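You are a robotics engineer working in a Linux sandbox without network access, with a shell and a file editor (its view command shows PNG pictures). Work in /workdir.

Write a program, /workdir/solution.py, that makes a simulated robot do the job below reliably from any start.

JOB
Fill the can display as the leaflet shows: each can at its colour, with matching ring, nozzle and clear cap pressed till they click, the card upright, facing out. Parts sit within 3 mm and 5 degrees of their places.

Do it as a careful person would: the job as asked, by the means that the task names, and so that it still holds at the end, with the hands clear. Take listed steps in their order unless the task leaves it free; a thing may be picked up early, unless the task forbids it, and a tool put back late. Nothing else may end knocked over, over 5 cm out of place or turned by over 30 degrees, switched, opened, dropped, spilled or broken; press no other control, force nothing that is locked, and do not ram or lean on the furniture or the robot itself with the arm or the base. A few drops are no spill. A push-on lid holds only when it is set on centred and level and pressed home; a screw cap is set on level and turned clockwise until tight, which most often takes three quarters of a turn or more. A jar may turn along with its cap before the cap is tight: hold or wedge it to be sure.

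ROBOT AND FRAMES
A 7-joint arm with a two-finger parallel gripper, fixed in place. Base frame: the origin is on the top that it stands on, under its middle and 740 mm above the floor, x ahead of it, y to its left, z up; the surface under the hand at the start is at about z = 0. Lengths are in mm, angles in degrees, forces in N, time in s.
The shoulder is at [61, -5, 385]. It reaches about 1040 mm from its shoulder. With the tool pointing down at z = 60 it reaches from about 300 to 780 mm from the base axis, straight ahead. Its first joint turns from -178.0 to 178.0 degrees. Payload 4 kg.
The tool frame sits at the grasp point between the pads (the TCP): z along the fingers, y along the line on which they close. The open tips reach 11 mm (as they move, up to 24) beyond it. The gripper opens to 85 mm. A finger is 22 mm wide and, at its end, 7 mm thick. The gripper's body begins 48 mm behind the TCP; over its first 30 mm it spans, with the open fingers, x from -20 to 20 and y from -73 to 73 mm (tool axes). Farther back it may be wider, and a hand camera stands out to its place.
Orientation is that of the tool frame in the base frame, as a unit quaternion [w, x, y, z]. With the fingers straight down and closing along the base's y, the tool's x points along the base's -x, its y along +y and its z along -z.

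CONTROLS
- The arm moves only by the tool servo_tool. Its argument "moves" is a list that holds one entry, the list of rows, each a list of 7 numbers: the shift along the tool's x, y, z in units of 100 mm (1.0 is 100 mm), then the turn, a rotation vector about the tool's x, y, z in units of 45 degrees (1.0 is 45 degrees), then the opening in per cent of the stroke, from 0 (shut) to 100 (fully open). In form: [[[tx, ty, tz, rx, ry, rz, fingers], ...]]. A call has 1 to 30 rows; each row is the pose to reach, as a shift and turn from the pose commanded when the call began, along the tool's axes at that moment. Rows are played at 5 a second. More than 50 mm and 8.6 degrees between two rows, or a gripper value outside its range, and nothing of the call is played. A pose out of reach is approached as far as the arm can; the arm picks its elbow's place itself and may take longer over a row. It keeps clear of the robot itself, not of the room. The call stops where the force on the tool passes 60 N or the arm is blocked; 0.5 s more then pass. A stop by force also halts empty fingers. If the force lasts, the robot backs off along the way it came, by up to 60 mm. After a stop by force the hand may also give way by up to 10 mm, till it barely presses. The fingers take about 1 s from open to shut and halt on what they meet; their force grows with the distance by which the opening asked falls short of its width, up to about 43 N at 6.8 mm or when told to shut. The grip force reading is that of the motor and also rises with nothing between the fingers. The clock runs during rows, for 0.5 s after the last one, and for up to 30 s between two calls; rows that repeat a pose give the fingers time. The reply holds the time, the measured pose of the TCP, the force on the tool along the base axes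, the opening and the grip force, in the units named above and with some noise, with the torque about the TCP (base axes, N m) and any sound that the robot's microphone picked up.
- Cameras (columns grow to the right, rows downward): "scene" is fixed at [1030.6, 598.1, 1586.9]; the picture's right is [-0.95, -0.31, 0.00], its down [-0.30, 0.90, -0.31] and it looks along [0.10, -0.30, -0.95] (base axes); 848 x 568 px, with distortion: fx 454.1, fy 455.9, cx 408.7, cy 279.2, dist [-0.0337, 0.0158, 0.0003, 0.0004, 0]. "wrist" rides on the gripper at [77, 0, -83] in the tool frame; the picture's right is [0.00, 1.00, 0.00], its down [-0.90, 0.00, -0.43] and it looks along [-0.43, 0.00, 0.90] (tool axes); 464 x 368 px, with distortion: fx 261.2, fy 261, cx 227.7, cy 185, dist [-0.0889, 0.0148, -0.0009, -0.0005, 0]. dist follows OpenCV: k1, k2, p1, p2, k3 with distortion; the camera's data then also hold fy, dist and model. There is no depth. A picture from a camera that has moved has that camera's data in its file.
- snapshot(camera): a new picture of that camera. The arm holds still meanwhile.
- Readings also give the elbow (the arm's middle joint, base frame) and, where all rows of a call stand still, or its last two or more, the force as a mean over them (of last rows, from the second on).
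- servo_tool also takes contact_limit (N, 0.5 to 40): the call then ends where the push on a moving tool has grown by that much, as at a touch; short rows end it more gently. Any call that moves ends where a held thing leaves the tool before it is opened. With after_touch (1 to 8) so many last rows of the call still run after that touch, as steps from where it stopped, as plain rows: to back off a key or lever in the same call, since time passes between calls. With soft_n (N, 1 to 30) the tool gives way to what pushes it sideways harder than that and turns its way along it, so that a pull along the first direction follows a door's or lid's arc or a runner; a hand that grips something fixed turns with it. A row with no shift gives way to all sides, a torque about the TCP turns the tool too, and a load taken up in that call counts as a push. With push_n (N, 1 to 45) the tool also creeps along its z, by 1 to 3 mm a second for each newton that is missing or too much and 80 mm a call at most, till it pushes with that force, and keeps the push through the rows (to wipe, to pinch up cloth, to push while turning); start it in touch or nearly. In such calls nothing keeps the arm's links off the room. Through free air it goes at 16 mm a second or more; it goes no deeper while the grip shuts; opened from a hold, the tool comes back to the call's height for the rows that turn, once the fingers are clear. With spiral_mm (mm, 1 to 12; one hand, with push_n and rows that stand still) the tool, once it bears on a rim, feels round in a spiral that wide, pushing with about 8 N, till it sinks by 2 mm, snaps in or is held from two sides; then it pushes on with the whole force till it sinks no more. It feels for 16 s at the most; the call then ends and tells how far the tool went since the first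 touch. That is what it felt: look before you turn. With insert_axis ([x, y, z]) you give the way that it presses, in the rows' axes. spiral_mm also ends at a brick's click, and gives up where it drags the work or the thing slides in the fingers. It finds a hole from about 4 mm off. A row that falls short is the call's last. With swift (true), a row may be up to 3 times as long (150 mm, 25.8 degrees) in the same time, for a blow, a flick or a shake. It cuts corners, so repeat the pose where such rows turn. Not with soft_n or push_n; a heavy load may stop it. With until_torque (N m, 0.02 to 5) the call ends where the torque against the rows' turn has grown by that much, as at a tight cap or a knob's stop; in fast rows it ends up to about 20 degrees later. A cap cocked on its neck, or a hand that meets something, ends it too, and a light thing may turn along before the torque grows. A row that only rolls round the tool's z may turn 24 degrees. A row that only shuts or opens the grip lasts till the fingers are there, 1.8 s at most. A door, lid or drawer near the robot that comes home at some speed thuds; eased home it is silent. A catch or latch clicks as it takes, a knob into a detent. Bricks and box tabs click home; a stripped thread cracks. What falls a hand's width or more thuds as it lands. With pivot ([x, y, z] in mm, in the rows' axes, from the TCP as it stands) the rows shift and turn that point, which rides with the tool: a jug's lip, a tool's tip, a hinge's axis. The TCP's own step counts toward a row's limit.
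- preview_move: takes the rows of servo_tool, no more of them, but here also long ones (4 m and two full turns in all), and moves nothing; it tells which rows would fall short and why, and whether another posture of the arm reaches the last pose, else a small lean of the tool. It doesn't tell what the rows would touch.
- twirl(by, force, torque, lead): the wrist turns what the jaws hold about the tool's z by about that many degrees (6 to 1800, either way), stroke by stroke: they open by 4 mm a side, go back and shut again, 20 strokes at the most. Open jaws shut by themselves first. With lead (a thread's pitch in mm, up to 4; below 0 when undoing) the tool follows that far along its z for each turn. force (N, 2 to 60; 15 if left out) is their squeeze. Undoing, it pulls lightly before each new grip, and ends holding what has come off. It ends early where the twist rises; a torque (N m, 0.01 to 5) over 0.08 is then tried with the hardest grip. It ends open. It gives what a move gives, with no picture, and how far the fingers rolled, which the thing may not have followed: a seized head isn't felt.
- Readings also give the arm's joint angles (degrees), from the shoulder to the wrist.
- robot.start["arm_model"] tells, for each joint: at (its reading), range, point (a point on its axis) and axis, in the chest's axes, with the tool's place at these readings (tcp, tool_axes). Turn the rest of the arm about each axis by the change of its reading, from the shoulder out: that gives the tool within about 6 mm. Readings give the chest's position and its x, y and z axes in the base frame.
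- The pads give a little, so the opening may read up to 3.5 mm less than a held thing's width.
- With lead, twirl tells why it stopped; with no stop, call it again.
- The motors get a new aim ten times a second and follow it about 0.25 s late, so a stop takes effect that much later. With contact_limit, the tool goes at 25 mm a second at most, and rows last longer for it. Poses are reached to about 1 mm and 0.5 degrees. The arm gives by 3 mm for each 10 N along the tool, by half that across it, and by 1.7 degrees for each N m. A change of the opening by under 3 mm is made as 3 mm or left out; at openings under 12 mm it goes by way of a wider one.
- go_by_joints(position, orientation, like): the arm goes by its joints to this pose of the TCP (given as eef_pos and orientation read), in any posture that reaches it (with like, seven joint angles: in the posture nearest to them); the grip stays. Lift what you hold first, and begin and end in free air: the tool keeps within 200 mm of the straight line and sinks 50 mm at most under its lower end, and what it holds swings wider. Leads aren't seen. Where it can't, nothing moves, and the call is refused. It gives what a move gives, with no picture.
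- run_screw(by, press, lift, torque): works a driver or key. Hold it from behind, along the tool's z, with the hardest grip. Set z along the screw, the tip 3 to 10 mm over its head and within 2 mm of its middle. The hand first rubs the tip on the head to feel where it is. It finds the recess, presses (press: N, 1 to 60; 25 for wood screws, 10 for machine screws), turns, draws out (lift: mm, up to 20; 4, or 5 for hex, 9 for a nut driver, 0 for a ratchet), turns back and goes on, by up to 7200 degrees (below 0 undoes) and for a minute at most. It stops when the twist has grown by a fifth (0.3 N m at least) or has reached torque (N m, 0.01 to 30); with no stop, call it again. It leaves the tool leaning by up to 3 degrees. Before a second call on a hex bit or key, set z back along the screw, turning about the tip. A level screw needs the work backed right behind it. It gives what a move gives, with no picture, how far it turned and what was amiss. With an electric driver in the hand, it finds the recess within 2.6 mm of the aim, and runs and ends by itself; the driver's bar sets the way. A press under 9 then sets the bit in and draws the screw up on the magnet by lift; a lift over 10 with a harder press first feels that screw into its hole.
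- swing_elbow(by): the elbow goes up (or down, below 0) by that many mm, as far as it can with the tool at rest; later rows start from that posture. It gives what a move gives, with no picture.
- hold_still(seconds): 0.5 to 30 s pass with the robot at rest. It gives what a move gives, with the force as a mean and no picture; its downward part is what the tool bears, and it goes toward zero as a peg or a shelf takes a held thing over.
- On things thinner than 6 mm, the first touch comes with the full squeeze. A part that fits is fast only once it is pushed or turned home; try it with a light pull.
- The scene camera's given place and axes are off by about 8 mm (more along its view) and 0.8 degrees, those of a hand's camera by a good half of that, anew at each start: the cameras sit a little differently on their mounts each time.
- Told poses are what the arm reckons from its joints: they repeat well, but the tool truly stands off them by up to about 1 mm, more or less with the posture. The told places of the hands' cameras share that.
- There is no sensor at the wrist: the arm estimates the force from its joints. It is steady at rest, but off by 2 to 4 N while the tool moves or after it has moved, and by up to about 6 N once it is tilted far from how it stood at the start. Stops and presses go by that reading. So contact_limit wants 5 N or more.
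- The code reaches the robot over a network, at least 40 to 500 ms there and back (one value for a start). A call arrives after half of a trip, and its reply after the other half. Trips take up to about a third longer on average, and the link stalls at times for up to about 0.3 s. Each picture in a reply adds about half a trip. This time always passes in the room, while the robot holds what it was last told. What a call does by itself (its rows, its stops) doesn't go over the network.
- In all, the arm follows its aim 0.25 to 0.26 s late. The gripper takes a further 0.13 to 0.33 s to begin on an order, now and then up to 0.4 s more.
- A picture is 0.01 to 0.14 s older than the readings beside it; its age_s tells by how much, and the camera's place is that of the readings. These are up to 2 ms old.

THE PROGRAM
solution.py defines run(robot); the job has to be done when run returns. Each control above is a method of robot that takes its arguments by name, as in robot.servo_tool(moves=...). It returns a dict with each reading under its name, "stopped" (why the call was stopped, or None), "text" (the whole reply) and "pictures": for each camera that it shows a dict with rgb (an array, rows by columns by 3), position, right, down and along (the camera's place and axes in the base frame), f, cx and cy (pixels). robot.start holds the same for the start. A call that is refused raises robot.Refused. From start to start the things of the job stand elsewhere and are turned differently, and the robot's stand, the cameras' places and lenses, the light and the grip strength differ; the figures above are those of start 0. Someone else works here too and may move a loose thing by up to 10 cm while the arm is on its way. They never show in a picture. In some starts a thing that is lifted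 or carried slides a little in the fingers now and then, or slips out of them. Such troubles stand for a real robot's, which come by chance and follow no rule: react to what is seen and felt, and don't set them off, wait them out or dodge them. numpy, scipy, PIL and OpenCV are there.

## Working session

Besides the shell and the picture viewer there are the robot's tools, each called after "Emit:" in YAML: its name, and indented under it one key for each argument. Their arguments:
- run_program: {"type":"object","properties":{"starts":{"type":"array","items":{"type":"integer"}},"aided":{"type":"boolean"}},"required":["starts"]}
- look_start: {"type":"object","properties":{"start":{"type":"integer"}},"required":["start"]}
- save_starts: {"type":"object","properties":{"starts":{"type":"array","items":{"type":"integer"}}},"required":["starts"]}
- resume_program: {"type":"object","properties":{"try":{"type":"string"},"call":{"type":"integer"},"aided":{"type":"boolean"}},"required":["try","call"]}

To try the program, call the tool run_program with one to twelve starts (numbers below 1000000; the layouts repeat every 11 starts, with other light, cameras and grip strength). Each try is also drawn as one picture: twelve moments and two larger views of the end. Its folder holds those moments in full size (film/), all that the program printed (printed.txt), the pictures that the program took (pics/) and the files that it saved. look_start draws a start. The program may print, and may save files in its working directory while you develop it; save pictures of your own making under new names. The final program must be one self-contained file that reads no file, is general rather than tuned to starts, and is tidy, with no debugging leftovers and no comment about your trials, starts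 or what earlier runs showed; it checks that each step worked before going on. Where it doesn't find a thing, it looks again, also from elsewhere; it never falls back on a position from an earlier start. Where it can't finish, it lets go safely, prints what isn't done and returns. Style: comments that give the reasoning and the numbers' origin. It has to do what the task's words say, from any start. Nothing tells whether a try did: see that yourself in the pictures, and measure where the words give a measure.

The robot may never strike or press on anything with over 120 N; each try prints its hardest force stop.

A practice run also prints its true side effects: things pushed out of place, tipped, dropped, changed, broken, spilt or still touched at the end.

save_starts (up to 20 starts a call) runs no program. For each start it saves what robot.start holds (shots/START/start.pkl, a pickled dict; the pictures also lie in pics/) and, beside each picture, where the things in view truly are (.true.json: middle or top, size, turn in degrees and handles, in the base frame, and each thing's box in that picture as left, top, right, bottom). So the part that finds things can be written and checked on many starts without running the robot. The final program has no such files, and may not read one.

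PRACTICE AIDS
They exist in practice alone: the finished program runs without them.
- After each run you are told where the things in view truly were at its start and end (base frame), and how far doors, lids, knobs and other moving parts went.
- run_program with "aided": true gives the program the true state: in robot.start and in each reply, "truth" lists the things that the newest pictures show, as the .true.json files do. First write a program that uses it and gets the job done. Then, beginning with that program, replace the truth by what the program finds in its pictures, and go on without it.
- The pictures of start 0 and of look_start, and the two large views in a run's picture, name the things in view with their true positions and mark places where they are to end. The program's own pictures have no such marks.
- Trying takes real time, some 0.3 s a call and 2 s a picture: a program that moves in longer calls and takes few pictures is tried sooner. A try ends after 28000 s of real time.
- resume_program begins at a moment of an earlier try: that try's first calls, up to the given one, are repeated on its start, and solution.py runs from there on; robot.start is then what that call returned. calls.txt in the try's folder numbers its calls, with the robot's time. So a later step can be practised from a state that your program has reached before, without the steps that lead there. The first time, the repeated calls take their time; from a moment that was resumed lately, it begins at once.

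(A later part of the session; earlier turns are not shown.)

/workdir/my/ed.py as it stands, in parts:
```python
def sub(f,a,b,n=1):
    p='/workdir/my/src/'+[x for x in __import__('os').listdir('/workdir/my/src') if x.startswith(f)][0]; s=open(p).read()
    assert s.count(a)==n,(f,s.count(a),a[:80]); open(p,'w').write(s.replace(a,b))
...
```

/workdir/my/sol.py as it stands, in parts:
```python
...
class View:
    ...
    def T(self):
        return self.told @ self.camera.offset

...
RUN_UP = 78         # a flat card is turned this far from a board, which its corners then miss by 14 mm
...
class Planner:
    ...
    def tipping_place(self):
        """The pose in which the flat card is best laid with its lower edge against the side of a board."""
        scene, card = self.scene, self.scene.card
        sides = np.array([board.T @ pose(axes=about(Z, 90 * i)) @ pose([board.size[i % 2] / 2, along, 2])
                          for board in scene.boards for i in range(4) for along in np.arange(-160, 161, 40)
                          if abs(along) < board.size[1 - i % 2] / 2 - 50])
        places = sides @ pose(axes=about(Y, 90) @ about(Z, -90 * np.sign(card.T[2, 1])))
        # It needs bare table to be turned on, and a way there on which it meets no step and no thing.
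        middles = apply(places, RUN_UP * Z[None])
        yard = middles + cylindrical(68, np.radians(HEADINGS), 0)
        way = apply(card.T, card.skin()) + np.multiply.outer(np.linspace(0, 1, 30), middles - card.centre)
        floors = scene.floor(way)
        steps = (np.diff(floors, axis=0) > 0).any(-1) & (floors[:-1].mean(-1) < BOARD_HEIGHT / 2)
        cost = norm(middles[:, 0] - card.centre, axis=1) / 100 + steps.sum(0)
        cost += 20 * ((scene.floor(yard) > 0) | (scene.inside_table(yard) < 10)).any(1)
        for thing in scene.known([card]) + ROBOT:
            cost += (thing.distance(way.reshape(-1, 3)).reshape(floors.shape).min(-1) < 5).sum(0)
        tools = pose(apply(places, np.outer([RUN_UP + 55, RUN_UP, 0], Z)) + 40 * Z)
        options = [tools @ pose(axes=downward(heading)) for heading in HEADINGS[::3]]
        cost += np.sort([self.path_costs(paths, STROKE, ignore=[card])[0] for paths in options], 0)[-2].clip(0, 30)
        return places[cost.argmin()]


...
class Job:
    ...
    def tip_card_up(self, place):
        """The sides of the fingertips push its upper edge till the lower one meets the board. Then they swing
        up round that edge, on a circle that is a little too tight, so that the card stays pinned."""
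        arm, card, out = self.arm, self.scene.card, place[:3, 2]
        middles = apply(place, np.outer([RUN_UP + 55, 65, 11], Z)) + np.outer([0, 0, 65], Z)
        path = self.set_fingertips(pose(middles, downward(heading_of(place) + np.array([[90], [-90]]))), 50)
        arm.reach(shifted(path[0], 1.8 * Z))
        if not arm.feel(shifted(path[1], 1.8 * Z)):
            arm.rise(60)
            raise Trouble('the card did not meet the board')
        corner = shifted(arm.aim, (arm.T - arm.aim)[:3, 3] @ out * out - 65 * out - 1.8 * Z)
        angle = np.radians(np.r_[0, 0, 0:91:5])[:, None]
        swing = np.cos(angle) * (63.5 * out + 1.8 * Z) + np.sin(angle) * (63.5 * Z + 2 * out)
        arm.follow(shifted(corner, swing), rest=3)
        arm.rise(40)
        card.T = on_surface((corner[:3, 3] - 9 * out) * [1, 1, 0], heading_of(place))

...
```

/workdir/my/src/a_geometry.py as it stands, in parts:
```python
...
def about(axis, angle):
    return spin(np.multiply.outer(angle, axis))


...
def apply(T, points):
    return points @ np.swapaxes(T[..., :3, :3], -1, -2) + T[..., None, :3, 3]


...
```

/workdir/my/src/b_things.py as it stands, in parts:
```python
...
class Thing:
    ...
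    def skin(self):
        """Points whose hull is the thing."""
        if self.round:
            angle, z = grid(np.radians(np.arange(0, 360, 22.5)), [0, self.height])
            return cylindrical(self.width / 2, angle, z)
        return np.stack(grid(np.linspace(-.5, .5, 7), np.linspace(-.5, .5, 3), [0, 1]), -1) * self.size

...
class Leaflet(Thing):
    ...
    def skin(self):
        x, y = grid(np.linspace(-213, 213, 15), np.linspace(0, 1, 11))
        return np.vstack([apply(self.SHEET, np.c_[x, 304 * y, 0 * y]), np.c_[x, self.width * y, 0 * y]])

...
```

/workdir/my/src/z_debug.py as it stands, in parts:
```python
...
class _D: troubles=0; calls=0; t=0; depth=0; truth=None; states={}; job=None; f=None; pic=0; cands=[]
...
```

```bash
cd /workdir/my; cat src/d_vision.py src/z_debug.py src/c_armmodel.py
```

```text
# ------------------------------------------------------------------------------------ vision

# Weights on red, green and blue by which each tint rises into a thing, scaled so that a good edge
# gives about 0.5. A clear cap only makes what lies behind it a little bluer.
TINTS = {'red': (1, -.7, -.3), 'yellow': (.6, .6, -1.2), 'green': (-.9, 1.5, -.6),
         'blue': (-.6, -.4, 1), 'clear': (0, -4, 4), 'white': (0, -1.5, 1.5), 'paper': (1.5, -1.5, 0),
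         'edge': (-.8, .8, 0)}
BLURS = np.array([.8, 1.4, 2.5, 4.5])


def sample(image, pixels):
    flat = np.clip(pixels, -9, 999).astype(np.float32).reshape(-1, pixels.shape[-2], 2)
    values = cv2.remap(image, flat, None, cv2.INTER_LINEAR, borderMode=cv2.BORDER_REPLICATE)
    return values.reshape(pixels.shape[:-1] + image.shape[2:])


class Camera:
    """What is learnt about the wrist camera: its true pose in its told one, and how the table's
    green comes out in it, as log(red / green) and log(blue / green)."""

    def __init__(self):
        self.offset = np.eye(4)
        self.table_tint = None

    def learn_tint(self, views):
        """The table's green is the commonest of the tints that a colour cast can make of it. A cast
        trades red for blue, but hardly changes their sum."""
        rgb = np.vstack([view.soft(BLURS[2])[view.unhidden() > 0] * view.level + 8 for view in views])
        rgb = rgb[(rgb.mean(1) > 50) & (rgb.max(1) < 240)]
        counts, edges, _ = np.histogram2d(*np.log(rgb[:, ::2] / rgb[:, 1:2]).T, np.linspace(-.4, .4, 161))
        red, blue = grid(*[(edges[1:] + edges[:-1]) / 2] * 2)
        likely = peak(red + blue, -.18, .05) * peak(red - blue, .07, .15)
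        best = (cv2.GaussianBlur(counts, (0, 0), 3).ravel() * likely).argmax()
        self.table_tint = np.array([red[best], blue[best]])


class View:
    """One picture of the wrist camera."""

    def __init__(self, camera, picture, opening):
        self.camera, self.opening, self.rgb = camera, opening, picture['rgb']
        axes = Rotation.from_matrix(np.array([picture[k] for k in ('right', 'down', 'along')]).T)
        self.told = pose(picture['position'], axes.as_matrix())
        self.tool = self.told @ inv(CAMERA)
        self.focal = np.array([picture['f'], picture.get('fy', picture['f'])])
        self.middle = np.array([picture['cx'], picture['cy']])
        self.distortion = picture.get('dist', (0,) * 5)
        self.level = float(np.median(self.rgb[:len(self.rgb) * 5 // 8])) + 1
        self.blurred, self.held = {}, []

    @property
    def T(self):
        return self.told @ self.camera.offset

    def project(self, points):
        """Pixels of points that are given in the camera's frame."""
        depth = np.maximum(points[..., 2], 1)
        x, y = points[..., 0] / depth, points[..., 1] / depth
        k1, k2, p1, p2, k3 = self.distortion
        r2 = np.minimum(x * x + y * y, 3)
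        k = 1 + r2 * (k1 + r2 * (k2 + r2 * k3)) + 2 * (p1 * y + p2 * x)
        return np.stack([x * k + p2 * r2, y * k + p1 * r2], -1) * self.focal + self.middle

    def pixels(self, points):
        return self.project(apply(inv(self.T), points))

    def shows(self, place, within):
        return norm(place - self.T[:3, 3]) < within and bool(sample(self.unhidden(), self.pixels(place[None]))[0])

    def between_pads(self, thing):
        """The camera looks in between the pads, so they hide nothing that lies there."""
        return abs((inv(self.tool) @ [*thing.centre, 1])[1]) + thing.width / 2 < self.opening / 2 + 4

    def soft(self, blur):
        """The picture blurred, and scaled so that the median of its part above the fingers is 1."""
        if blur not in self.blurred:
            self.blurred[blur] = cv2.GaussianBlur(np.float32(self.rgb / self.level), (0, 0), blur)
        return self.blurred[blur]

    def blur_for(self, thing, mm):
        pixels = mm * self.focal[0] / norm(thing.centre - self.T[:3, 3])
        return BLURS[abs(BLURS - pixels).argmin()]

    def unhidden(self, things=(), hand=True):
        """1 for the pixels that neither the hand nor any of these things covers, else 0."""
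        mask = np.zeros(self.rgb.shape[:2], np.uint8)
        mask[4:-4, 4:-4] = 1
        balls = hand_balls(self.opening)
        centres = apply(inv(self.T) @ self.tool, balls[:, :3])
        for centre, pixel, radius in zip(centres, self.project(centres), balls[:, 3]):
            if hand and radius < 10 and centre[2] > 20:
                size = (radius + 1.5) * self.focal[0] / centre[2] + 2
                cv2.circle(mask, pixel.round().astype(int), int(size), 0, -1)
        for thing in things:
            points = apply(inv(self.T) @ thing.T, thing.skin())
            points = points[points[:, 2] > 10]
            if len(points) > 2:
                hull = cv2.convexHull(self.project(points).clip(-3000, 3000).round().astype(np.int32))
                cv2.fillConvexPoly(mask, hull, 0)
                cv2.polylines(mask, [hull], True, 0, 4)
        return mask

    def edges(self, cue, inner, outer, blur):
        """How strongly the cue rises from the outer to the inner pixels. Tints are compared
        cross-wise, not as ratios: shadows then count for nothing, and yet the measure is linear in
        the mix of two colours, so that it peaks right on a blurred edge."""
        a, b = sample(self.soft(blur), inner), sample(self.soft(blur), outer)
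        light_a, light_b = a.mean(-1), b.mean(-1)
        light = light_a - light_b
        tint = a * light_b[..., None] - b * light_a[..., None]
        if cue == 'bright':
            return light
        if cue == 'any':
            return np.sqrt(2 * (tint * tint).sum(-1) + light * light / 4)
        return tint @ np.float32(TINTS[cue]) + light * .4 * (cue in ('white', 'paper', 'edge'))

    def trace(self, outline, poses, blur, mask, steady=False):
        """For the pieces of an outline at poses in the camera's frame: the strength of their cue, their
        lengths in pixels and whether they show. When steady, the first pose settles the last two
        for all, so that no pose gains by creeping out of cover or towards the camera."""
        eyes = -(poses[:, None, :3, 3] @ poses[:, :3, :3])[:, 0]
        for line, cue in outline(eyes):
            pixels = np.float32(self.project(apply(poses, line)))
            step, middle = np.diff(pixels, axis=1), (pixels[:, 1:] + pixels[:, :-1]) / 2
            length = np.hypot(step[..., 0], step[..., 1]) + 1e-6
            inward = step[..., ::-1] * np.float32([blur, -blur]) / length[..., None]
            rows = slice(1 if steady else None)
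            yield (self.edges(cue, middle + inward, middle - inward, blur),
                   np.minimum(length[rows], 25), sample(mask, middle[rows]))

    def match(self, *how):
        """How well the outline lies on edges. Through asinh, a miss costs its square near an edge
        whatever the contrast, and a piece that finds no edge costs a bounded amount."""
        return sum((np.arcsinh(strength / .08) * length * shows).sum(1)
                   for strength, length, shows in self.trace(*how))

    def shading_miss(self, points, normals, expected):
        """By what share of their brightest, in the mean, the places in view are lit otherwise than expected."""
        sight = self.T[:3, 3] - points[0]
        facing, light = np.maximum(normals @ sight / norm(sight) - .25, 0), self.tints(points)[2]
        misses = light / light[facing > 0].max() - expected / expected[facing > 0].max()
        return np.average(misses ** 2, weights=facing) ** .5

    def tints(self, points):
        """At these places: log(red / green) and log(blue / green) less the table's, and the light."""
        rgb = (sample(self.soft(BLURS[0]), self.pixels(points)) * self.level + 8) / 255
        return (np.log(rgb[..., 0] / rgb[..., 1]) - self.camera.table_tint[0],
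                np.log(rgb[..., 2] / rgb[..., 1]) - self.camera.table_tint[1], rgb.mean(-1))


def peak(value, middle, width):
    return np.exp(-.5 * ((value - middle) / width) ** 2)


def likeness(kind, red, blue, light):
    """How much charts of View.tints look like a kind of surface, from 0 to about 1. The middles and
    widths are those of the tints of each surface, in light and in shade."""
    def over_surroundings(chart, scale):
        # A median keeps the boards' edges, so they don't stand out as a blur would make them.
        levels = np.uint8(np.clip(chart * scale + 128, 0, 255))
        return (np.float32(levels) - cv2.medianBlur(levels, 31)) / scale

    if kind in COLOURS:
        hue = np.degrees(np.arctan2(blue - .04, red - .1))
        middle, width, grey = {'red': (-3, 25, .25), 'yellow': (-80, 18, .33), 'green': (-130, 25, .22),
                               'blue': (120, 35, .13)}[kind]
        strong = np.clip((np.hypot(blue - .04, red - .1) - grey) / .2, 0, 1)
        return strong * peak((hue - middle + 180) % 360, 180, width)
    if kind == 'table':
        return peak(red, 0, .045) * peak(blue, 0, .06) * (light > .2) * (light < .88)
    if kind == 'wood':
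        return peak(red, .27, .11) * peak(blue, -.23, .09)
    if kind == 'bare':
        return likeness('table', red, blue, light) + likeness('wood', red, blue, light)
    if kind == 'other':
        return 1 - likeness('bare', red, blue, light)
    if kind == 'white':
        return np.clip(over_surroundings(np.log(light) + blue, 100) / .4, 0, 1) * peak(blue, .04, .15)
    return np.clip(over_surroundings(blue, 300) / .05, -.5, 1)


def chart_points(z, middle=(430, 50), half=(660, 930), step=3):
    """A level grid of places. By default it spans all that the arm can reach."""
    x, y = np.meshgrid(*(np.arange(m - h, m + h, step) for m, h in zip(middle, half)), indexing='ij')
    return np.stack([x, y, np.full(x.shape, float(z))], -1)


def chart(views, kind, points, hidden_by=(), confirmed=False):
    """The likeness of places to a kind of surface, as a mean over the views that show them. Only
    what really lies at the grid's height falls on the same place in all views. To be confirmed,
    it must do so without its best view, which rules out glints."""
    values, weights = np.zeros((2, len(views)) + points.shape[:2], np.float32)
    for i, view in enumerate(views):
        shows = sample(view.unhidden(hidden_by), view.pixels(points))
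        if shows.any():
            values[i] = shows * likeness(kind, *view.tints(points))
            weights[i] = shows * (500 / norm(points - view.T[:3, 3], axis=-1)) ** 2
    if confirmed:
        np.put_along_axis(weights, (values + (weights > 0)).argmax(0)[None], 0, 0)
    return (values * weights).sum(0) / (weights.sum(0) + .15)


def streaks(values, length):
    """How well a thin line of this many cells, in any direction, lies on a chart at each place."""
    x, y = np.meshgrid(*[np.arange(length) - length // 2] * 2)
    lines = [np.float32(peak(x * np.sin(a) - y * np.cos(a), 0, .8) * (np.hypot(x, y) < length / 2))
             for a in np.radians(np.arange(0, 180, 5))]
    means = np.array([cv2.filter2D(values, -1, line / line.sum()) for line in lines])
    return means.max(0) - means.mean(0)


def summits(values, points, blur, floor, count):
    """The places of the highest local maxima of a chart."""
    values = cv2.GaussianBlur(values, (0, 0), blur / (points[1, 0, 0] - points[0, 0, 0]))
    found = (values == cv2.dilate(values, np.ones((7, 7)))) & (values > floor)
    return points[found][np.argsort(-values[found])[:count]]


def on_surface(places, yaws):
    return pose(places, about(Z, yaws))
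# ===== development only =====
import os, pickle, time, traceback
np.set_printoptions(suppress=True, precision=1, linewidth=200)
cv2.setNumThreads(1)
_MAXT=12
_MODE=open('/workdir/my/mode.txt').read().split()
class _D: troubles=0; calls=0; t=0; depth=0; truth=None; states={}; job=None; f=None; pic=0; cands=[]
def log(*a):
    if _D.f is None: _D.f=open('log.txt','a')
    print('%4d %6.1f c%4.0f '%(_D.calls,_D.t,time.process_time())+' '*_D.depth, *a, file=_D.f, flush=True)
class _Robot:
    def __init__(s, r): s._r=r; s.start=r.start; s.Refused=r.Refused
    def __getattr__(s, n):
        def call(**k):
            try: r=getattr(s._r,n)(**k)
            except s.Refused as e:
                _D.calls+=1; log('REFUSED',n,e); raise
            _D.calls+=1; _D.t=r.get('time',_D.t)
            if r.get('truth') is not None and n=='snapshot': _D.truth=r['truth']
            if n=='snapshot': _D.pic=_D.calls; log('pic',_D.calls)
            else:
                log('.',n[:5],len(k['moves'][0]) if 'moves' in k else '', 'T' if 'contact_limit' in k else '',np.array(r['eef_pos']),'F',np.array(r.get('mean force',r['force'])),'op',r['opening'],'g',r['gripper_force'],
                    'q',np.round(r['joint angles']).astype(int) if n[0]=='g' else '', r['stopped'] or '', r.get('heard') or '')
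            return r
        return call
def _name(n):
    for a,b in ((' pocket',''),(' colour',''),('spray ',''),('clear over',''),('can display ',''),('display ','')): n=n.replace(a,b)
    return n
def _true(p,T=None):
    if _D.truth is None: return ''
    T=p.T if T is None else T
    if T is None: return 'lost'
    tr=_D.truth; 
    if isinstance(tr,dict): tr=tr.get('things') or [t for v in tr.values() for t in (v['things'] if isinstance(v,dict) else v)]
    c=[t for t in tr if _name(t['name'])==p.name]
    if not c: return 'nt'
    ce=T[:3,3]+T[:3,2]*p.height/2
    t=min(c,key=lambda t:norm(ce-t['centre']))
    dy='' if p.round else ' dyaw%.1f'%((np.degrees(np.arctan2(T[1,0],T[0,0]))-t['yaw']+180)%360-180)
    return 'ERR %s tilt %.0f/%.0f%s'%(ce-t['centre'],angle_from_up(T[:3,2]),t.get('tilt',0),dy)
def _desc(p,T=None):
    T=p.T if T is None else T
    if T is None: return p.name+' None'
    return '%s %s t%.0f y%.0f %s'%(p.name,T[:3,3]+T[:3,2]*p.height/2,angle_from_up(T[:3,2]),np.degrees(np.arctan2(T[1,0],T[0,0])),_true(p,T))
def _wrap(cls,name,after=None,enter=True):
    if not hasattr(cls,name): return
    f=getattr(cls,name)
    def g(self,*a,**k):
        if enter: log('>',name,*[x.name if isinstance(x,Thing) else x for x in a if isinstance(x,(Thing,str,int,float))]); _D.depth+=1
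        try: r=f(self,*a,**k)
        except Trouble as e:
            if not hasattr(e,'told'):
                e.told=1; log('!! TROUBLE',e); _D.troubles+=1
                if _D.troubles>=_MAXT: raise RuntimeError('too many troubles')
            raise
        finally: _D.depth-=enter
        if after: after(self,r,*a)
        return r
    setattr(cls,name,g)
def _snap(sc):
    return dict(offset=sc.camera.offset,tint=copy.copy(sc.camera.table_tint),table=sc.table and (sc.table.T,tuple(sc.table.size)),boards=[(b.T,tuple(b.size)) for b in sc.boards],
                things=[{k:copy.deepcopy(v) for k,v in vars(t).items() if k!='original'} for t in (sc.leaflet,sc.holder,*sc.parts)])
def _restore(sc,s):
    sc.camera.offset,sc.camera.table_tint,sc.table=s['offset'],s['tint'],Thing('table',*s['table']); sc.boards=[Thing('board',T,z) for T,z in s['boards']]
    for t,d in zip((sc.leaflet,sc.holder,*sc.parts),s['things']): vars(t).update(d)
def _fit(sc,r,things,views,*a):
    s=_snap(sc)
    for v in views[-3:]: _D.states[v.n]=dict(s,opening=v.opening,subject=things[0].name,held=[(h.name,h.T) for h in v.held])
def _look(arm,v): v.n=_D.pic; _D.states[v.n]=dict(_snap(arm.scene),opening=v.opening,subject=None,held=[(h.name,h.T) for h in v.held])
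def _dump(): pickle.dump(_D.states,open('states.pkl','wb'))
def _lean(T): return 'lean%.0f head%.0f'%(angle_from_up(-T[:3,2]),np.degrees(np.arctan2(T[1,1],T[0,1]))-90)
_wrap(Scene,'fit',_fit,False); _wrap(Arm,'look',_look,False)
_wrap(Scene,'calibrate',lambda s,r,*a:log('offset',s.camera.offset[:3,3],turn_between(np.eye(4),s.camera.offset),_desc(s.holder)),False)
_wrap(Scene,'find',lambda s,r,p,*a:log('find',[_desc(q) for q in s.parts if q.name==p.name and not q.seated]),False)
_wrap(Scene,'locate',None,False)
Scene.report_candidate=lambda s,p,pl,score,pr,vi: pr>.3 and log('   cand',p.name,p.centre.round(),'t%.0f s%.0f p%.2f v%.1f'%(angle_from_up(p.T[:3,2]),score,pr,vi))
Scene.report_merit=lambda s,m: log('leaflet',m*100,s.leaflet.T[:2,3])
_wrap(Job,'card_is_home',lambda j,r:log('card home',r,_desc(j.scene.card),(inv(j.scene.home(j.scene.card))@j.scene.card.T)[:3,3]))
Job.report_grip=lambda j,P,sc,v: log('gripfit',' | '.join('%s p%.0f s%s'%((inv(P[0])@T)[[0,2],3],turn_between(P[0],T)[1],s.round()) for T,s in zip(P,sc.T)))
for n in 'survey sweep search search_holder find_again pick deliver set_down regrip_card insert leave press_home withdraw drag_card turn_card tip_card_up lay_card_down'.split(): _wrap(Job,n)
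_wrap(Job,'lead_card_in',lambda j,r,*a:log('led',r))
_wrap(Job,'inspect',lambda j,r,p:log('=',_desc(p),'pres',[round(float(j.scene.presence(p,[v])[0]),2) for v in r]))
_wrap(Job,'check_place',lambda j,r,p,v:log('place',_desc(p),'pres %.2f %.2f'%j.scene.presence(p,v[-1:])),False)
_wrap(Job,'check_grip',lambda j,r,v:log('grip',j.arm.grip[:3,3],'pitch %.1f'%np.degrees(np.arctan2(j.arm.grip[0,2],j.arm.grip[2,2])),_desc(j.arm.load,v.tool@j.arm.grip)),False)
_wrap(Job,'check_display',lambda j,r,v,pk:log('display',r,_desc(j.scene.holder),'pres %.2f %.2f'%j.scene.presence(j.scene.holder,v[-1:]),[_desc(p) for p in j.scene.stack(pk)[:1]]),False)
_wrap(Planner,'take',lambda s,r,p,*a:a or r[1] is None or log('take c%.1f'%r[0],r[1][:3,3],_lean(r[1]),'q',r[2].round()),False)
_wrap(Planner,'bring',lambda s,r,p,*a:log('bring',r[0],r[1][:3,3],_lean(r[1]),'q',r[2].round()),False)
_wrap(Arm,'take',lambda s,r,p:log('took',s.grip[:3,3],'pitch %.1f'%np.degrees(np.arctan2(s.grip[0,2],s.grip[2,2]))),False)
_wrap(Arm,'press',lambda s,r,*a:log('pressed',r),False)
_fp=Job.fit_part
def _fit_part(j,p):
    if p.seated: return
    pickle.dump(dict(_snap(j.scene),asked=j.arm.asked),open('ck_%d.pkl'%_D.calls,'wb')); _dump()
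    log('#### PART',p.name,p.pocket); _fp(j,p)
Job.fit_part=_fit_part
def _report(j):
    for p in j.scene.known([j.scene.leaflet]): log('SURVEY',_desc(p))
    log('SURVEY lost',[p.name for p in j.scene.parts if p.T is None])
_wrap(Job,'survey',lambda j,r:_report(j),False)
if 'survey' in _MODE:
    def _fill(j):
        j.survey(); _dump()
        for p in j.scene.parts[3:]:
            try: j.inspect(p)
            except Trouble: pass
    Job.fill=_fill
_run=run
def run(robot):
    r=_Robot(robot); _D.t=robot.start['time']
    if robot.start['time']>1:
        path=open('/workdir/my/resume.txt').read().strip(); _D.calls=int(path.split('_')[-1][:-4])
        def survey(j):
            s=pickle.load(open(path,'rb')); _restore(j.scene,s); j.arm.asked=s['asked']; j.arm.unknown_below=0
        Job.survey=survey
    try: _run(r)
    except Exception:
        log(traceback.format_exc()); print(traceback.format_exc()[-200:])
    finally: _dump(); log('END')


# ------------------------------------------------------------------------- the arm as a model
# Links and ranges are those of robot.start['arm_model'], set out for the arm standing straight up.

SHOULDER = np.array([60, 0, 384.8])
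UPPER_ARM, FOREARM, WRIST_TO_TCP = 420.8, 314.4, 309.5
JOINT_AXES = (Z, Y, -Z, Y, -Z, Y, -Z)
# The first two joints keep the arm in front, since the robot's mast stands behind the shoulder.
JOINT_LOW = np.array([-97, -8, -170, 8, -168, -112, -168])
JOINT_HIGH = np.array([97, 122, 170, 141, 168, 112, 168])
CAMERA = pose([77, 0, -83.7], about(-Y, 25.5) @ about(Z, 90))
# The plate that carries the arm, the foot under it and the arm's first link, as the wrist camera shows them.
ROBOT = [Thing('plate', pose([15, 47, 68]), (214, 340, 37)), Thing('foot', pose(), (224, 224, 68)),
         Thing('column', pose([60, 0, 0]), (96, 96, 440))]


def forward(joints):
    """The tool's pose, and the places of the elbow and the wrist."""
    axes, chain = np.eye(3), []
    for i, axis in enumerate(JOINT_AXES):
        axes = axes @ about(axis, joints[..., i])
        chain.append(axes[..., 2])
    elbow = SHOULDER + UPPER_ARM * chain[1]
    wrist = elbow + FOREARM * chain[3]
    return pose(wrist + WRIST_TO_TCP * chain[5], axes @ about(Z, 180)), elbow, wrist


def postures(T):
    """The two sets of joint angles (the wrist bent either way) that reach a pose with the elbow
    straight up, or NaN. They stand along the last axis but one."""
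    x, y, z = np.moveaxis(T[..., :3, 3] - WRIST_TO_TCP * T[..., :3, 2] - SHOULDER, -1, 0)
    cosine = (x * x + y * y + z * z - UPPER_ARM ** 2 - FOREARM ** 2) / (2 * UPPER_ARM * FOREARM)
    bend = np.arccos(np.clip(cosine, -1, 1))
    pitch = np.arctan2(np.hypot(x, y), z) - np.arctan2(np.sin(bend), UPPER_ARM / FOREARM + np.cos(bend))
    swing, pitch, bend = np.degrees([np.arctan2(y, x), pitch, bend])
    rest = about(-Y, pitch + bend) @ about(-Z, swing) @ T[..., :3, :3] @ about(Z, 180)
    twist = -np.degrees(np.arctan2(rest[..., 1, 2], rest[..., 0, 2]))
    roll = -np.degrees(np.arctan2(rest[..., 2, 1], -rest[..., 2, 0]))
    one = np.stack([swing, pitch, 0 * x, bend, twist, angle_from_up(rest[..., 2]), roll], -1)
    both = np.stack([one, one * [1, 1, 1, 1, 1, -1, 1] + [0, 0, 0, 0, 180, 0, 180]], -2)
    both = (both + 180) % 360 - 180
    both[((both < JOINT_LOW) | (both > JOINT_HIGH)).any(-1)] = np.nan
    return both


def strain(joints):
    """A cost for postures near a joint's end or a singularity, where straight moves and the force
    estimate go wrong. About 1 is worth avoiding; unreachable is infinite."""
    to_end = np.minimum(joints - JOINT_LOW, JOINT_HIGH - joints)
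    cost = (np.maximum(1 - to_end / [20, 12, 20, 16, 40, 15, 40], 0) ** 2).sum(-1) * 2
    cost += np.maximum(1 - abs(joints[..., 5]) / 20, 0) + abs(joints[..., [4, 6]]).sum(-1) / 600
    return np.nan_to_num(cost, nan=np.inf, posinf=np.inf)


def easiest(T):
    """The least strained posture for each pose, and its strain."""
    both = postures(T)
    cost = strain(both)
    return np.take_along_axis(both, cost.argmin(-1)[..., None, None], -2)[..., 0, :], cost.min(-1)


def knuckle(opening):
    """The y and z of a finger's inner joint: it rides on a 57.5 mm link from (13.2, -77.5) and lies
    7.5 mm outside the pad. The fingertip is 44.5 mm further along z."""
    y = opening / 2 + 7.5
    return y, (57.5 ** 2 - (y - 13.2) ** 2) ** .5 - 77.5


def fingertip(opening):
    return knuckle(opening)[1] + 44.5


def hand_balls(opening, pads=True):
    """The hand as balls (x, y, z, radius) in the tool frame."""
    y, z = knuckle(opening)
    swing = np.arctan2(z + 77.5, y - 13.2) - np.radians(55)
    elbow = np.array([30.6, -83.5]) + 31.7 * np.array([np.cos(swing), np.sin(swing)])
    joint = np.array([y + 18, z - 6.5])
    finger = [(x, *p, 8) for p in np.linspace(joint, elbow, 5) for x in (-5.5, 5.5)]
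    finger += [(x, *p, 6) for p in np.linspace([y, z], [13.2, -77.5], 3)[:2] for x in (-13.5, 0, 13.5)]
    finger += [(x, y + 8, z + 2, 8) for x in (-5.5, 5.5)]
    if pads:
        finger += [(x, y - 7.5 + r, z + dz, r) for r, dz in ((3.5, 41), (4, 33), (5.5, 24), (6.5, 14))
                   for x in (r - 11, 0, 11 - r)]
    finger = np.array(finger)
    body = [(0, -22, -72, 22), (0, 22, -72, 22), (0, 0, -72, 24), (0, -48, -85, 16), (0, 48, -85, 16),
            (0, 0, -100, 40), (0, 0, -130, 42), (0, 0, -165, 47), (0, 0, -210, 47), (0, 0, -260, 50),
            (-38, 0, -102, 26), (82, 0, -101, 22), (58, 0, -115, 20),        # plug and camera
            (56, -26, -153, 28), (56, 26, -153, 28)]                         # the arm's own camera bar
    return np.vstack([finger, finger * [1, -1, 1, 1], body])
```

```bash
cd /workdir/my; cat ed.py build.py lg.sh; cat t59.py; sed -n 590,595p ../runs/020_start26/calls.txt | cut -c1-200; sed -n 922,927p ../runs/020_start35/calls.txt | cut -c1-200; ls ../runs | tail -14
```

```text
def sub(f,a,b,n=1):
    p='/workdir/my/src/'+[x for x in __import__('os').listdir('/workdir/my/src') if x.startswith(f)][0]; s=open(p).read()
    assert s.count(a)==n,(f,s.count(a),a[:80]); open(p,'w').write(s.replace(a,b))
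def between(f,a,b,new):
    p='/workdir/my/src/'+[x for x in __import__('os').listdir('/workdir/my/src') if x.startswith(f)][0]; s=open(p).read()
    assert s.count(a)==1,(f,s.count(a),a[:80]); i=s.index(a); j=s.index(b,i+len(a)) if b else len(s); open(p,'w').write(s[:i]+new+s[j:])
import glob,sys
fs=sorted(glob.glob('/workdir/my/src/[a-y]_*.py')); s=''.join(open(f).read() for f in fs)
open('/workdir/my/sol.py','w').write(s)
if len(sys.argv)>1:
    if sys.argv[1]!='final': s+='\n\n'+''.join(open(f'/workdir/my/src/z_{n}.py').read() for n in sys.argv[1:])
    open('/workdir/solution.py','w').write(s)
#!/bin/bash
# lg.sh RUN FROM TO [all]  : compact log
f=$(ls -d /workdir/runs/$1* | head -1)/log.txt
awk -v a=$2 -v b=$3 '$1>=a && $1<=b' $f | sed -E 's/^ *([0-9]+) +([0-9]+)\.[0-9] c *[0-9]+ +/\1 /; s/  +/ /g; s/\[ /[/g; s/ \]/]/g' | { if [ "$4" = all ]; then grep -v " cand \| pic "; else grep -v "^[0-9]* \. \| pic \| cand "; fi; } | cut -c1-${W:-200}
from ov import *
for r,ns,ck in (('020_start26',(595,597,599),593),('020_start35',(927,929,931),925)):
    d=rundir(r); S=pickle.load(open(d+'/states.pkl','rb')); ns=[n for n in S if ns[0]<=n<=ns[-1]][:3]; sc=restore(S[ns[0]]); vs=[getview(d,n,sc,S[n]) for n in ns]
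    t=time.time(); print(sc.find(sc.card,vs),time.time()-t); c=sc.card; print(c.T.round(2),c.centre,sc.presence(c,vs))
    class R: start=pickle.load(open('/workdir/shots/0/start.pkl','rb'))
    arm=Arm(R,sc); arm.unknown_below=0; pl=Planner(arm); t=time.time(); P=pl.tipping_place(); print(P.round(2),time.time()-t,[(b.centre,b.size,heading_of(b.T)) for b in sc.boards])
    s=S[ns[0]]
    for th in s['things']:
        if th.get('seated') and 'can' in th['name']: th['sunk']=22
    pickle.dump(dict(s,asked=100),open(d+'/ck_%d.pkl'%ck,'wb'))
590 1032.8 s servo_tool
591 1034.2 s servo_tool
592 1040.9 s go_by_joints
593 1043.1 s servo_tool
594 1044.6 s go_by_joints
595 1044.7 s snapshot
922 1457.5 s go_by_joints
923 1460.1 s go_by_joints
924 1462.3 s servo_tool
925 1464.2 s go_by_joints
926 1464.2 s snapshot
927 1467.7 s go_by_joints
019_start31
019_start32
020_start26
020_start33
020_start34
020_start35
020_start36
020_start37
020_start38
020_start39
020_start40
020_start41
020_start42
020_start43
```

```bash
cd /workdir/my; cat > e20.py <<'EOF'
from ed import *
sub('g_',"about(Z, -90 * np.sign(card.T[2, 1]))","about(Z, 90 * np.sign(card.T[2, 1]))")
sub('h_',"""        middles = apply(place, np.outer([RUN_UP + 55, 65, 11], Z)) + np.outer([0, 0, 65], Z)
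""","""        # The fingers are 22 mm wide: they start clear of the card, and end above the board's side.
        start = ((apply(card.T, card.skin()) - place[:3, 3]) @ out).max() + 20
        middles = apply(place, np.outer([start, 65, 15], Z)) + np.outer([0, 0, 65], Z)
""")
sub('h_',"np.sin(angle) * (63.5 * Z + 2 * out)","np.sin(angle) * (62 * Z + 4 * out)")
sub('z_d',"""path=open('/workdir/my/resume.txt').read().strip(); _D.calls""","""path=min((l.split() for l in open('/workdir/my/resume.txt') if l.strip()),key=lambda l:abs(float(l[1])-robot.start['time']))[0]; _D.calls""")
EOF
python e20.py; cat > resume.txt <<'EOF'
/workdir/runs/020_start26/ck_593.pkl 1043.1
/workdir/runs/020_start35/ck_925.pkl 1464.2
EOF
python build.py debug; python t59.py
```

```text
True 1.8266627788543701
[[  0.7  -0.   -0.8 408.2]
 [  0.8  -0.    0.7 335.1]
 [ -0.   -1.   -0.   10. ]
 [  0.    0.    0.    1. ]] [383.7 356.4  10. ] (np.float32(1.0), np.float32(3.0))
[[ -0.7   0.    0.7 503.4]
 [ -0.7  -0.   -0.7 304.3]
 [ -0.   -1.    0.    2. ]
 [  0.    0.    0.    1. ]] 0.0528104305267334 [(array([370. , 324.5,   4. ]), array([302.1, 217.3,   8. ]), np.float64(45.00000000000001)), (array([784.8, -73.8,   4. ]), array([253.3, 187.6,   8. ]), np.float64(45.00000000000001))]
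True 1.8458425998687744
[[  0.5   0.   -0.9 534.9]
 [  0.9   0.    0.5 323.3]
 [  0.   -1.    0.   10. ]
 [  0.    0.    0.    1. ]] [506.3 338.9  10. ] (np.float32(1.0), np.float32(3.0))
[[  0.7  -0.    0.7 517.5]
 [ -0.7   0.    0.7 387.6]
 [ -0.   -1.    0.    2. ]
 [  0.    0.    0.    1. ]] 0.05238914489746094 [(array([439. , 252.5,   4. ]), array([302.1, 217.3,   8. ]), np.float64(45.00000000000001)), (array([ 826.8, -132.9,    4. ]), array([254.8, 186. ,   8. ]), np.float64(41.28470993041993))]
```

Emit:
resume_program:
  try: "020_start26"
  call: 593
  aided: true

```text
start 26: the program ran to its end; ended at 1640 s after 301 calls; force stops 0; side effects: none; picture: runs/021_start26/film.png
truly, at the start (base frame, mm): can display holder middle [557.0, 90.0, 15.0], turned 141.0 degrees; red pocket can middle [763.0, -201.0, 71.0], turned 144.0 degrees; yellow pocket can middle [820.0, -102.0, 71.0], turned -136.0 degrees; green pocket can middle [684.0, -85.0, 71.0], turned 131.0 degrees; blue pocket can middle [761.0, -42.0, 71.0], turned -136.0 degrees; display card middle [851.0, -13.0, 41.0], turned 134.0 degrees; red colour ring middle [456.0, 266.0, 14.0], turned -95.0 degrees; spray nozzle middle [380.0, 405.0, 16.0], turned -117.0 degrees; clear overcap middle [323.0, 421.0, 28.0], turned -65.0 degrees; yellow colour ring middle [337.0, 193.0, 14.0], turned 135.0 degrees; spray nozzle middle [365.0, 342.0, 16.0], turned 5.0 degrees; clear overcap middle [351.0, 504.0, 20.0], turned -123.0 degrees; green colour ring middle [525.0, 340.0, 14.0], turned 41.0 degrees; spray nozzle middle [352.0, 280.0, 16.0], turned -172.0 degrees; clear overcap middle [204.0, 358.0, 20.0], turned 63.0 degrees; blue colour ring middle [390.0, 237.0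, 14.0], turned -129.0 degrees
truly, at the end (base frame, mm): can display holder middle [557.0, 90.0, 15.0], turned 141.0 degrees; red pocket can middle [630.0, 9.0, 71.0], turned 166.0 degrees; yellow pocket can middle [574.0, 54.0, 71.0], turned -134.0 degrees; green pocket can middle [518.0, 99.0, 71.0], turned 155.0 degrees; blue pocket can middle [462.0, 144.0, 71.0], turned -120.0 degrees; display card middle [519.0, 290.0, 2.0], turned -135.0 degrees; red colour ring middle [630.0, 9.0, 118.0], turned -156.0 degrees; spray nozzle middle [462.0, 144.0, 134.0], turned -84.0 degrees; clear overcap middle [574.0, 54.0, 128.0], turned -115.0 degrees; yellow colour ring middle [574.0, 54.0, 118.0], turned 110.0 degrees; spray nozzle middle [518.0, 99.0, 134.0], turned -36.0 degrees; clear overcap middle [518.0, 99.0, 128.0], turned -180.0 degrees; green colour ring middle [518.0, 99.0, 118.0], turned 9.0 degrees; clear overcap middle [462.0, 144.0, 128.0], turned -11.0 degrees; blue colour ring middle [462.0, 144.0, 118.0], turned -111.0 degrees; clear overcap middle [630.0, 9.0, 128.0], turned -130.0 degrees
the card did not meet the board; trying again
the card did not meet the board; trying again
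the card did not meet the board; trying again
the card did not meet the board; trying again
the card did not meet the board; trying again
the card did not meet the board; trying again
the card did not meet the board; trying again
Stopped: the card could not be fitted.
Not done: card.
```

```bash
cd /workdir/my; ./lg.sh 021_start26 590 680 all
```

```text
593 #### PART card None
593 > pick card
594 . servo 2 [390.7 341.4 129.5] F [-1. -0.9 -0.2] op 85.2 g 0.1 q 
594 > inspect card
595 . go_by [203.5 455.5 136.2] F [-0.4 -1.9 -0.4] op 85.2 g 0.0 q [60 46 0 96 -27 46 -55] 
597 . go_by [194.1 420.8 249.2] F [-1.2 -0.5 -0.5] op 85.2 g 0.0 q [54 21 -2 127 -68 25 -70] 
598 . go_by [194.1 420.8 129.4] F [-0.6 -0.5 0.7] op 85.2 g 0.0 q [56 41 0 132 -119 28 -13] 
599 find ['card None']
599 > search card
600 . go_by [238. 367.6 248.3] F [-1.1 -1.3 -0.9] op 85.2 g 0.0 q [50 22 0 118 -31 38 -85] 
602 . go_by [288.4 489.2 247.6] F [-0.3 -1.6 -0.4] op 85.2 g 0.1 q [57 50 -1 62 -13 83 -39] 
604 . go_by [329.5 421.9 221.1] F [-1.5 -0.9 -0.7] op 85.2 g 0.1 q [41 48 0 76 -27 76 -45] 
605 find ['card None']
606 . go_by [318.8 440.2 215.4] F [0. -2.4 0.4] op 85.2 g 0.1 q [51 46 1 76 -17 72 -43] 
608 . go_by [237.8 335.6 216.] F [0.2 -0.3 0.2] op 85.2 g 0.0 q [48 21 0 129 -43 25 -84] 
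609 find ['card [383.5 356.2 10.] t90 y49 ERR [0.5 0.2 -0.] tilt 90/90 dyaw0.1']
610 . go_by [381.1 357.8 115.] F [-0.9 -1.1 -0.2] op 85.2 g 0.0 q [44 46 0 98 -12 39 -64] 
612 . go_by [394.1 374.3 113.6] F [-0.3 -1.1 -0.9] op 85.2 g 0.0 q [50 59 -1 70 5 71 7] 
613 = card [383.2 355.4 10.] t90 y49 ERR [0.2 -0.6 0.] tilt 90/90 dyaw-0.0 pres [1.0, 1.0]
613 > drag_card
614 . servo 2 [394.2 374.2 113.5] F [-0.4 -0.9 -1.1] op 20.1 g 0.0 q 
615 . go_by [389.8 359.6 93.] F [0.3 -0.6 -0.3] op 20.1 g 0.1 q [44 59 0 74 -5 66 -12] 
616 place card [382.9 355.5 10.] t90 y49 ERR [-0.1 -0.5 0.] tilt 90/90 dyaw-0.2 pres 1.00 1.00
617 . servo 4 [390.3 359.9 52.6] F [-0.5 -1.2 0.2] op 20.1 g 0.1 q 
618 . servo 11 T [390.4 359.8 38.5] F [-1.2 -1.7 1.5] op 20.1 g 0.0 q stopped in row 7: the force on the tool changed by as much as was asked; the commanded pose now lies on the row's line, as far alo
619 . servo 20 [486.4 298. 37.6] F [-2.8 -1.1 8.5] op 20.1 g 0.0 q 
620 . servo 18 [558.7 250.1 28.9] F [-3.5 0.8 7.2] op 20.1 g 0.1 q 
621 . servo 4 [557.6 248. 84.1] F [-0.6 -1.2 -2.3] op 20.1 g 0.0 q 
622 . servo 2 [557.7 248. 83.8] F [-0.5 -1.2 -2.5] op 84.9 g 0.0 q 
622 > inspect card
623 . go_by [555.3 248.1 107.4] F [-0.7 -1.4 -2.] op 84.9 g 0.1 q [27 56 1 74 0 57 4] 
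625 . go_by [547.5 267.2 105.4] F [0.5 -1. -1.7] op 84.9 g 0.0 q [38 56 -2 80 28 51 61] 
626 = card [550.3 257.7 2.] t90 y48 ERR [-0.7 -0.3 -0.] tilt 90/90 dyaw0.2 pres [1.0, 1.0]
626 > turn_card 120.0
627 . servo 2 [547.6 267.2 105.6] F [0.5 -0.9 -1.6] op 71.9 g 0.1 q 
628 . go_by [550.4 257.1 78.1] F [-0.4 -0.6 0.4] op 71.9 g 0.0 q [28 56 1 83 -1 42 21] 
629 place card [550.1 257.8 2.] t90 y48 ERR [-0.9 -0.2 -0.] tilt 90/90 dyaw-0.2 pres 1.00 1.00
630 . servo 4 [549.9 257.4 37.7] F [-0.9 -1.3 0.1] op 71.9 g 0.0 q 
631 . servo 11 T [550.9 257.7 15.8] F [-1.3 -1.5 1.2] op 71.9 g 0.5 q stopped in row 9: the force on the tool changed by as much as was asked; the commanded pose now lies on the row's line, as far alo
632 . servo 20 [550. 257.9 17.4] F [-1.1 -0.8 1.3] op 72.5 g 0.8 q 
633 . servo 11 [550.6 258. 18.5] F [-1. -0.7 2.] op 72.5 g 1.1 q 
634 . servo 4 [550.1 257.5 76.8] F [-0.7 -0.7 -2.] op 71.9 g 0.1 q 
635 . servo 2 [550.1 257.5 76.7] F [-0.6 -0.8 -2.] op 84.9 g 0.2 q 
635 > inspect card
636 . go_by [551. 254.8 307.4] F [0.1 -1.2 -1.6] op 84.9 g 0.1 q [30 39 -2 69 8 74 71] 
637 . go_by [550.2 255.4 107.1] F [-1.4 -1.8 -0.2] op 84.9 g 0.0 q [30 54 -2 81 11 48 66] 
639 . go_by [569.8 263.4 105.] F [-0.5 -1.6 -0.6] op 84.9 g 0.0 q [26 69 0 46 -4 84 -9] 
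640 = card [549.5 258. 2.] t90 y166 ERR [-0.5 0. -0.] tilt 90/90 dyaw-0.3 pres [1.0, 1.0]
640 > turn_card 59.30058248893522
641 . servo 2 [569.9 263.4 105.2] F [-0.5 -1.8 -0.8] op 71.9 g 0.1 q 
642 . go_by [550.1 257.9 78.5] F [-0.5 -1. -1.2] op 71.9 g 0.0 q [28 55 0 83 -1 42 -41] 
643 place card [549.5 257.8 2.] t90 y166 ERR [-0.5 -0.2 -0.] tilt 90/90 dyaw-0.3 pres 1.00 1.00
644 . servo 4 [549.5 257.6 37.8] F [-1.2 -1.1 -0.5] op 71.9 g 0.3 q 
645 . servo 11 T [549.6 257.7 15.5] F [-0.4 -1.2 0.8] op 71.9 g 0.7 q stopped in row 9: the force on the tool changed by as much as was asked; the commanded pose now lies on the row's line, as far alo
646 . servo 22 [549.8 258.1 18.2] F [0.3 -0.9 3.1] op 72.5 g 1.9 q 
647 . servo 4 [549.8 258.3 76.7] F [-0.7 -1.1 -1.2] op 71.9 g 0.1 q 
648 . servo 2 [549.1 258. 77.3] F [-0.7 0. -1.9] op 84.9 g 0.1 q 
648 > inspect card
649 . go_by [547.9 255. 107.1] F [-0.2 -1.1 -0.5] op 84.9 g 0.1 q [29 56 -1 76 5 55 28] 
651 . go_by [535.1 272.9 105.5] F [0.1 -2.1 -1.9] op 84.9 g 0.1 q [40 52 -1 88 32 42 70] 
652 = card [550. 258.7 2.] t90 y-138 ERR [-0. -0.3 -0.] tilt 90/90 dyaw0.1 pres [1.0, 1.0]
652 > tip_card_up
653 . servo 2 [535.1 272.7 105.3] F [0.1 -1.9 -1.9] op 49.9 g 0.0 q 
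654 . go_by [588.4 219.2 83.2] F [-0.9 -0.5 -0.4] op 49.9 g 0.0 q [23 56 1 79 -1 44 -67] 
655 place card [550.4 259.9 2.] t90 y-139 ERR [0.4 0.9 -0.] tilt 90/90 dyaw-0.5 pres 0.88 1.00
656 . servo 4 [588.2 219.2 43.1] F [0. -1.4 -0.5] op 49.9 g 0.0 q 
657 . servo 11 T [588. 219.2 21.] F [-0.3 -1.1 1.1] op 49.9 g 0.3 q stopped in row 9: the force on the tool changed by as much as was asked; the commanded pose now lies on the row's line, as far along
658 . servo 3 [588.2 219.2 23.2] F [0.1 -1.2 0.2] op 49.9 g 0.1 q 
659 . servo 16 T [549.4 258.7 22.5] F [1.2 -2.7 -0.9] op 49.6 g 0.0 q 
660 . servo 4 [549.3 258. 82.5] F [-0.8 -0.7 -2.1] op 49.9 g 0.1 q 
660 !! TROUBLE the card did not meet the board
660 > pick card
661 . servo 2 [549.2 258. 82.4] F [-0.8 -0.8 -2.] op 84.9 g 0.1 q 
661 > inspect card
662 . go_by [549.1 262.3 107.6] F [-1. -2.2 -1.1] op 84.9 g 0.0 q [25 53 1 82 -11 46 -77] 
664 . go_by [568.2 269.8 105.] F [-1.1 -0.5 -0.5] op 84.9 g 0.0 q [28 70 -1 45 1 85 1] 
665 = card [517.4 289.6 2.] t90 y-134 ERR [-0.6 0.6 -0.] tilt 90/90 dyaw-0.4 pres [1.0, 1.0]
665 > drag_card
666 . servo 2 [568.1 270. 105.] F [-1.1 -0.5 -0.4] op 19.5 g 0.1 q 
667 . go_by [524.5 294. 85.4] F [0.8 -0.4 -0.8] op 19.5 g 0.0 q [31 68 -1 55 1 77 -2] 
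668 place card [517.1 288.9 2.] t90 y-135 ERR [-0.9 -0.1 -0.] tilt 90/90 dyaw-0.6 pres 1.00 1.00
669 . servo 4 [524.5 293.7 45.2] F [-0.9 -1.1 -0.1] op 19.5 g 0.1 q 
670 . servo 11 T [525.5 294.3 30.3] F [-1.2 -1.5 0.7] op 19.5 g 0.0 q stopped in row 7: the force on the tool changed by as much as was asked; the commanded pose now lies on the row's line, as far alo
671 . servo 17 [559.6 251.6 28.7] F [-1.3 0.9 7.6] op 19.5 g 0.4 q 
672 . servo 4 [558.6 248.7 84.2] F [-0.7 -1. -1.] op 19.5 g 0.0 q 
673 . servo 2 [558.5 248.7 84.5] F [-0.6 -1.1 -1.6] op 85.2 g 0.0 q 
673 > inspect card
674 . go_by [555.7 246.5 107.8] F [-0.6 -1. -1.8] op 85.2 g 0.1 q [26 56 0 74 0 57 3] 
676 . go_by [547.8 266.5 105.] F [-0.3 -1.1 -0.5] op 85.2 g 0.1 q [38 56 -2 81 28 51 61] 
677 = card [557.6 248.5 2.] t90 y-135 ERR [-0.4 0.5 -0.] tilt 90/90 dyaw-0.5 pres [1.0, 1.0]
677 > tip_card_up
678 . servo 2 [547.8 266.3 105.] F [-0.1 -1.3 -0.6] op 50.5 g 0.1 q 
679 . go_by [595.9 211.8 82.9] F [-0.8 -0.6 -1.1] op 50.5 g 0.1 q [22 57 2 78 -2 45 -65] 
680 place card [557.9 249.2 2.] t90 y-135 ERR [-0.1 1.2 -0.] tilt 90/90 dyaw-0.8 pres 0.84 1.00
```

```bash
cd /workdir/my; python ov.py 021_start26 650,652,655,663,665,668 3; sed -n 1,60p ov.py
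```

```text
# python my/ov.py RUN n1,n2,... [cols] [z]   overlays of a run's pictures with the scene as fitted
from off import *
import pickle
def restore(s):
    sc=Scene(); sc.camera.offset,sc.camera.table_tint,sc.table=s['offset'],s['tint'],Thing('table',*s['table']) if isinstance(s['table'],tuple) else None; sc.boards=[Thing('board',T,z) for T,z in s['boards']]
    for t,d in zip((sc.leaflet,sc.holder,*sc.parts),s['things']): vars(t).update(d)
    return sc
def rundir(r): return glob.glob(f'/workdir/runs/{r}*')[0] if not os.path.isdir(f'/workdir/runs/{r}') else f'/workdir/runs/{r}'
def picfile(d,n):
    ns=[int(l.split()[0]) for l in open(d+'/log.txt') if ' pic ' in l]
    fs=sorted(glob.glob(d+'/pics/*wrist.png'),key=lambda f:int(os.path.basename(f).split('_')[0]))
    return fs[-len(ns):][ns.index(n)]
def getview(d,n,sc,st):
    v=mkview(sc.camera,picfile(d,n),st['opening']); v.n=n
    for name,T in st['held']:
        o=next((p for p in sc.parts if p.name==name and p.T is None),None) or min((p for p in sc.parts if p.name==name),key=lambda p:norm(p.T-T))
        h=copy.copy(o); h.T=T; h.gripped=True; v.held.append(h)
    return v
if __name__=='__main__':
    d=rundir(sys.argv[1]); S=pickle.load(open(d+'/states.pkl','rb')); ims=[]
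    a=sys.argv[2]
    ns=[n for n in S if int(a.split('-')[0])<=n<=int(a.split('-')[1])] if '-' in a else map(int,a.split(','))
    cols=int(sys.argv[3]) if len(sys.argv)>3 else 3
    for n in ns:
        st=S[n]; sc=restore(st); v=getview(d,n,sc,st)
        sub=[t for t in sc.known() if t.name==st['subject']]
        if len(sys.argv)>4 and sub:
            t=min(sub,key=lambda t:norm(t.centre-v.tool[:3,3])); im=zoom(v,t,px=1400//cols)
        else: im=overlay(v,sc.known()+v.held,min(1400/cols/464,2))
        cv2.putText(im,str(n),(5,20),0,.7,(255,255,0),2); ims.append(im)
    montage(ims,cols,'/workdir/my/a.png')
```

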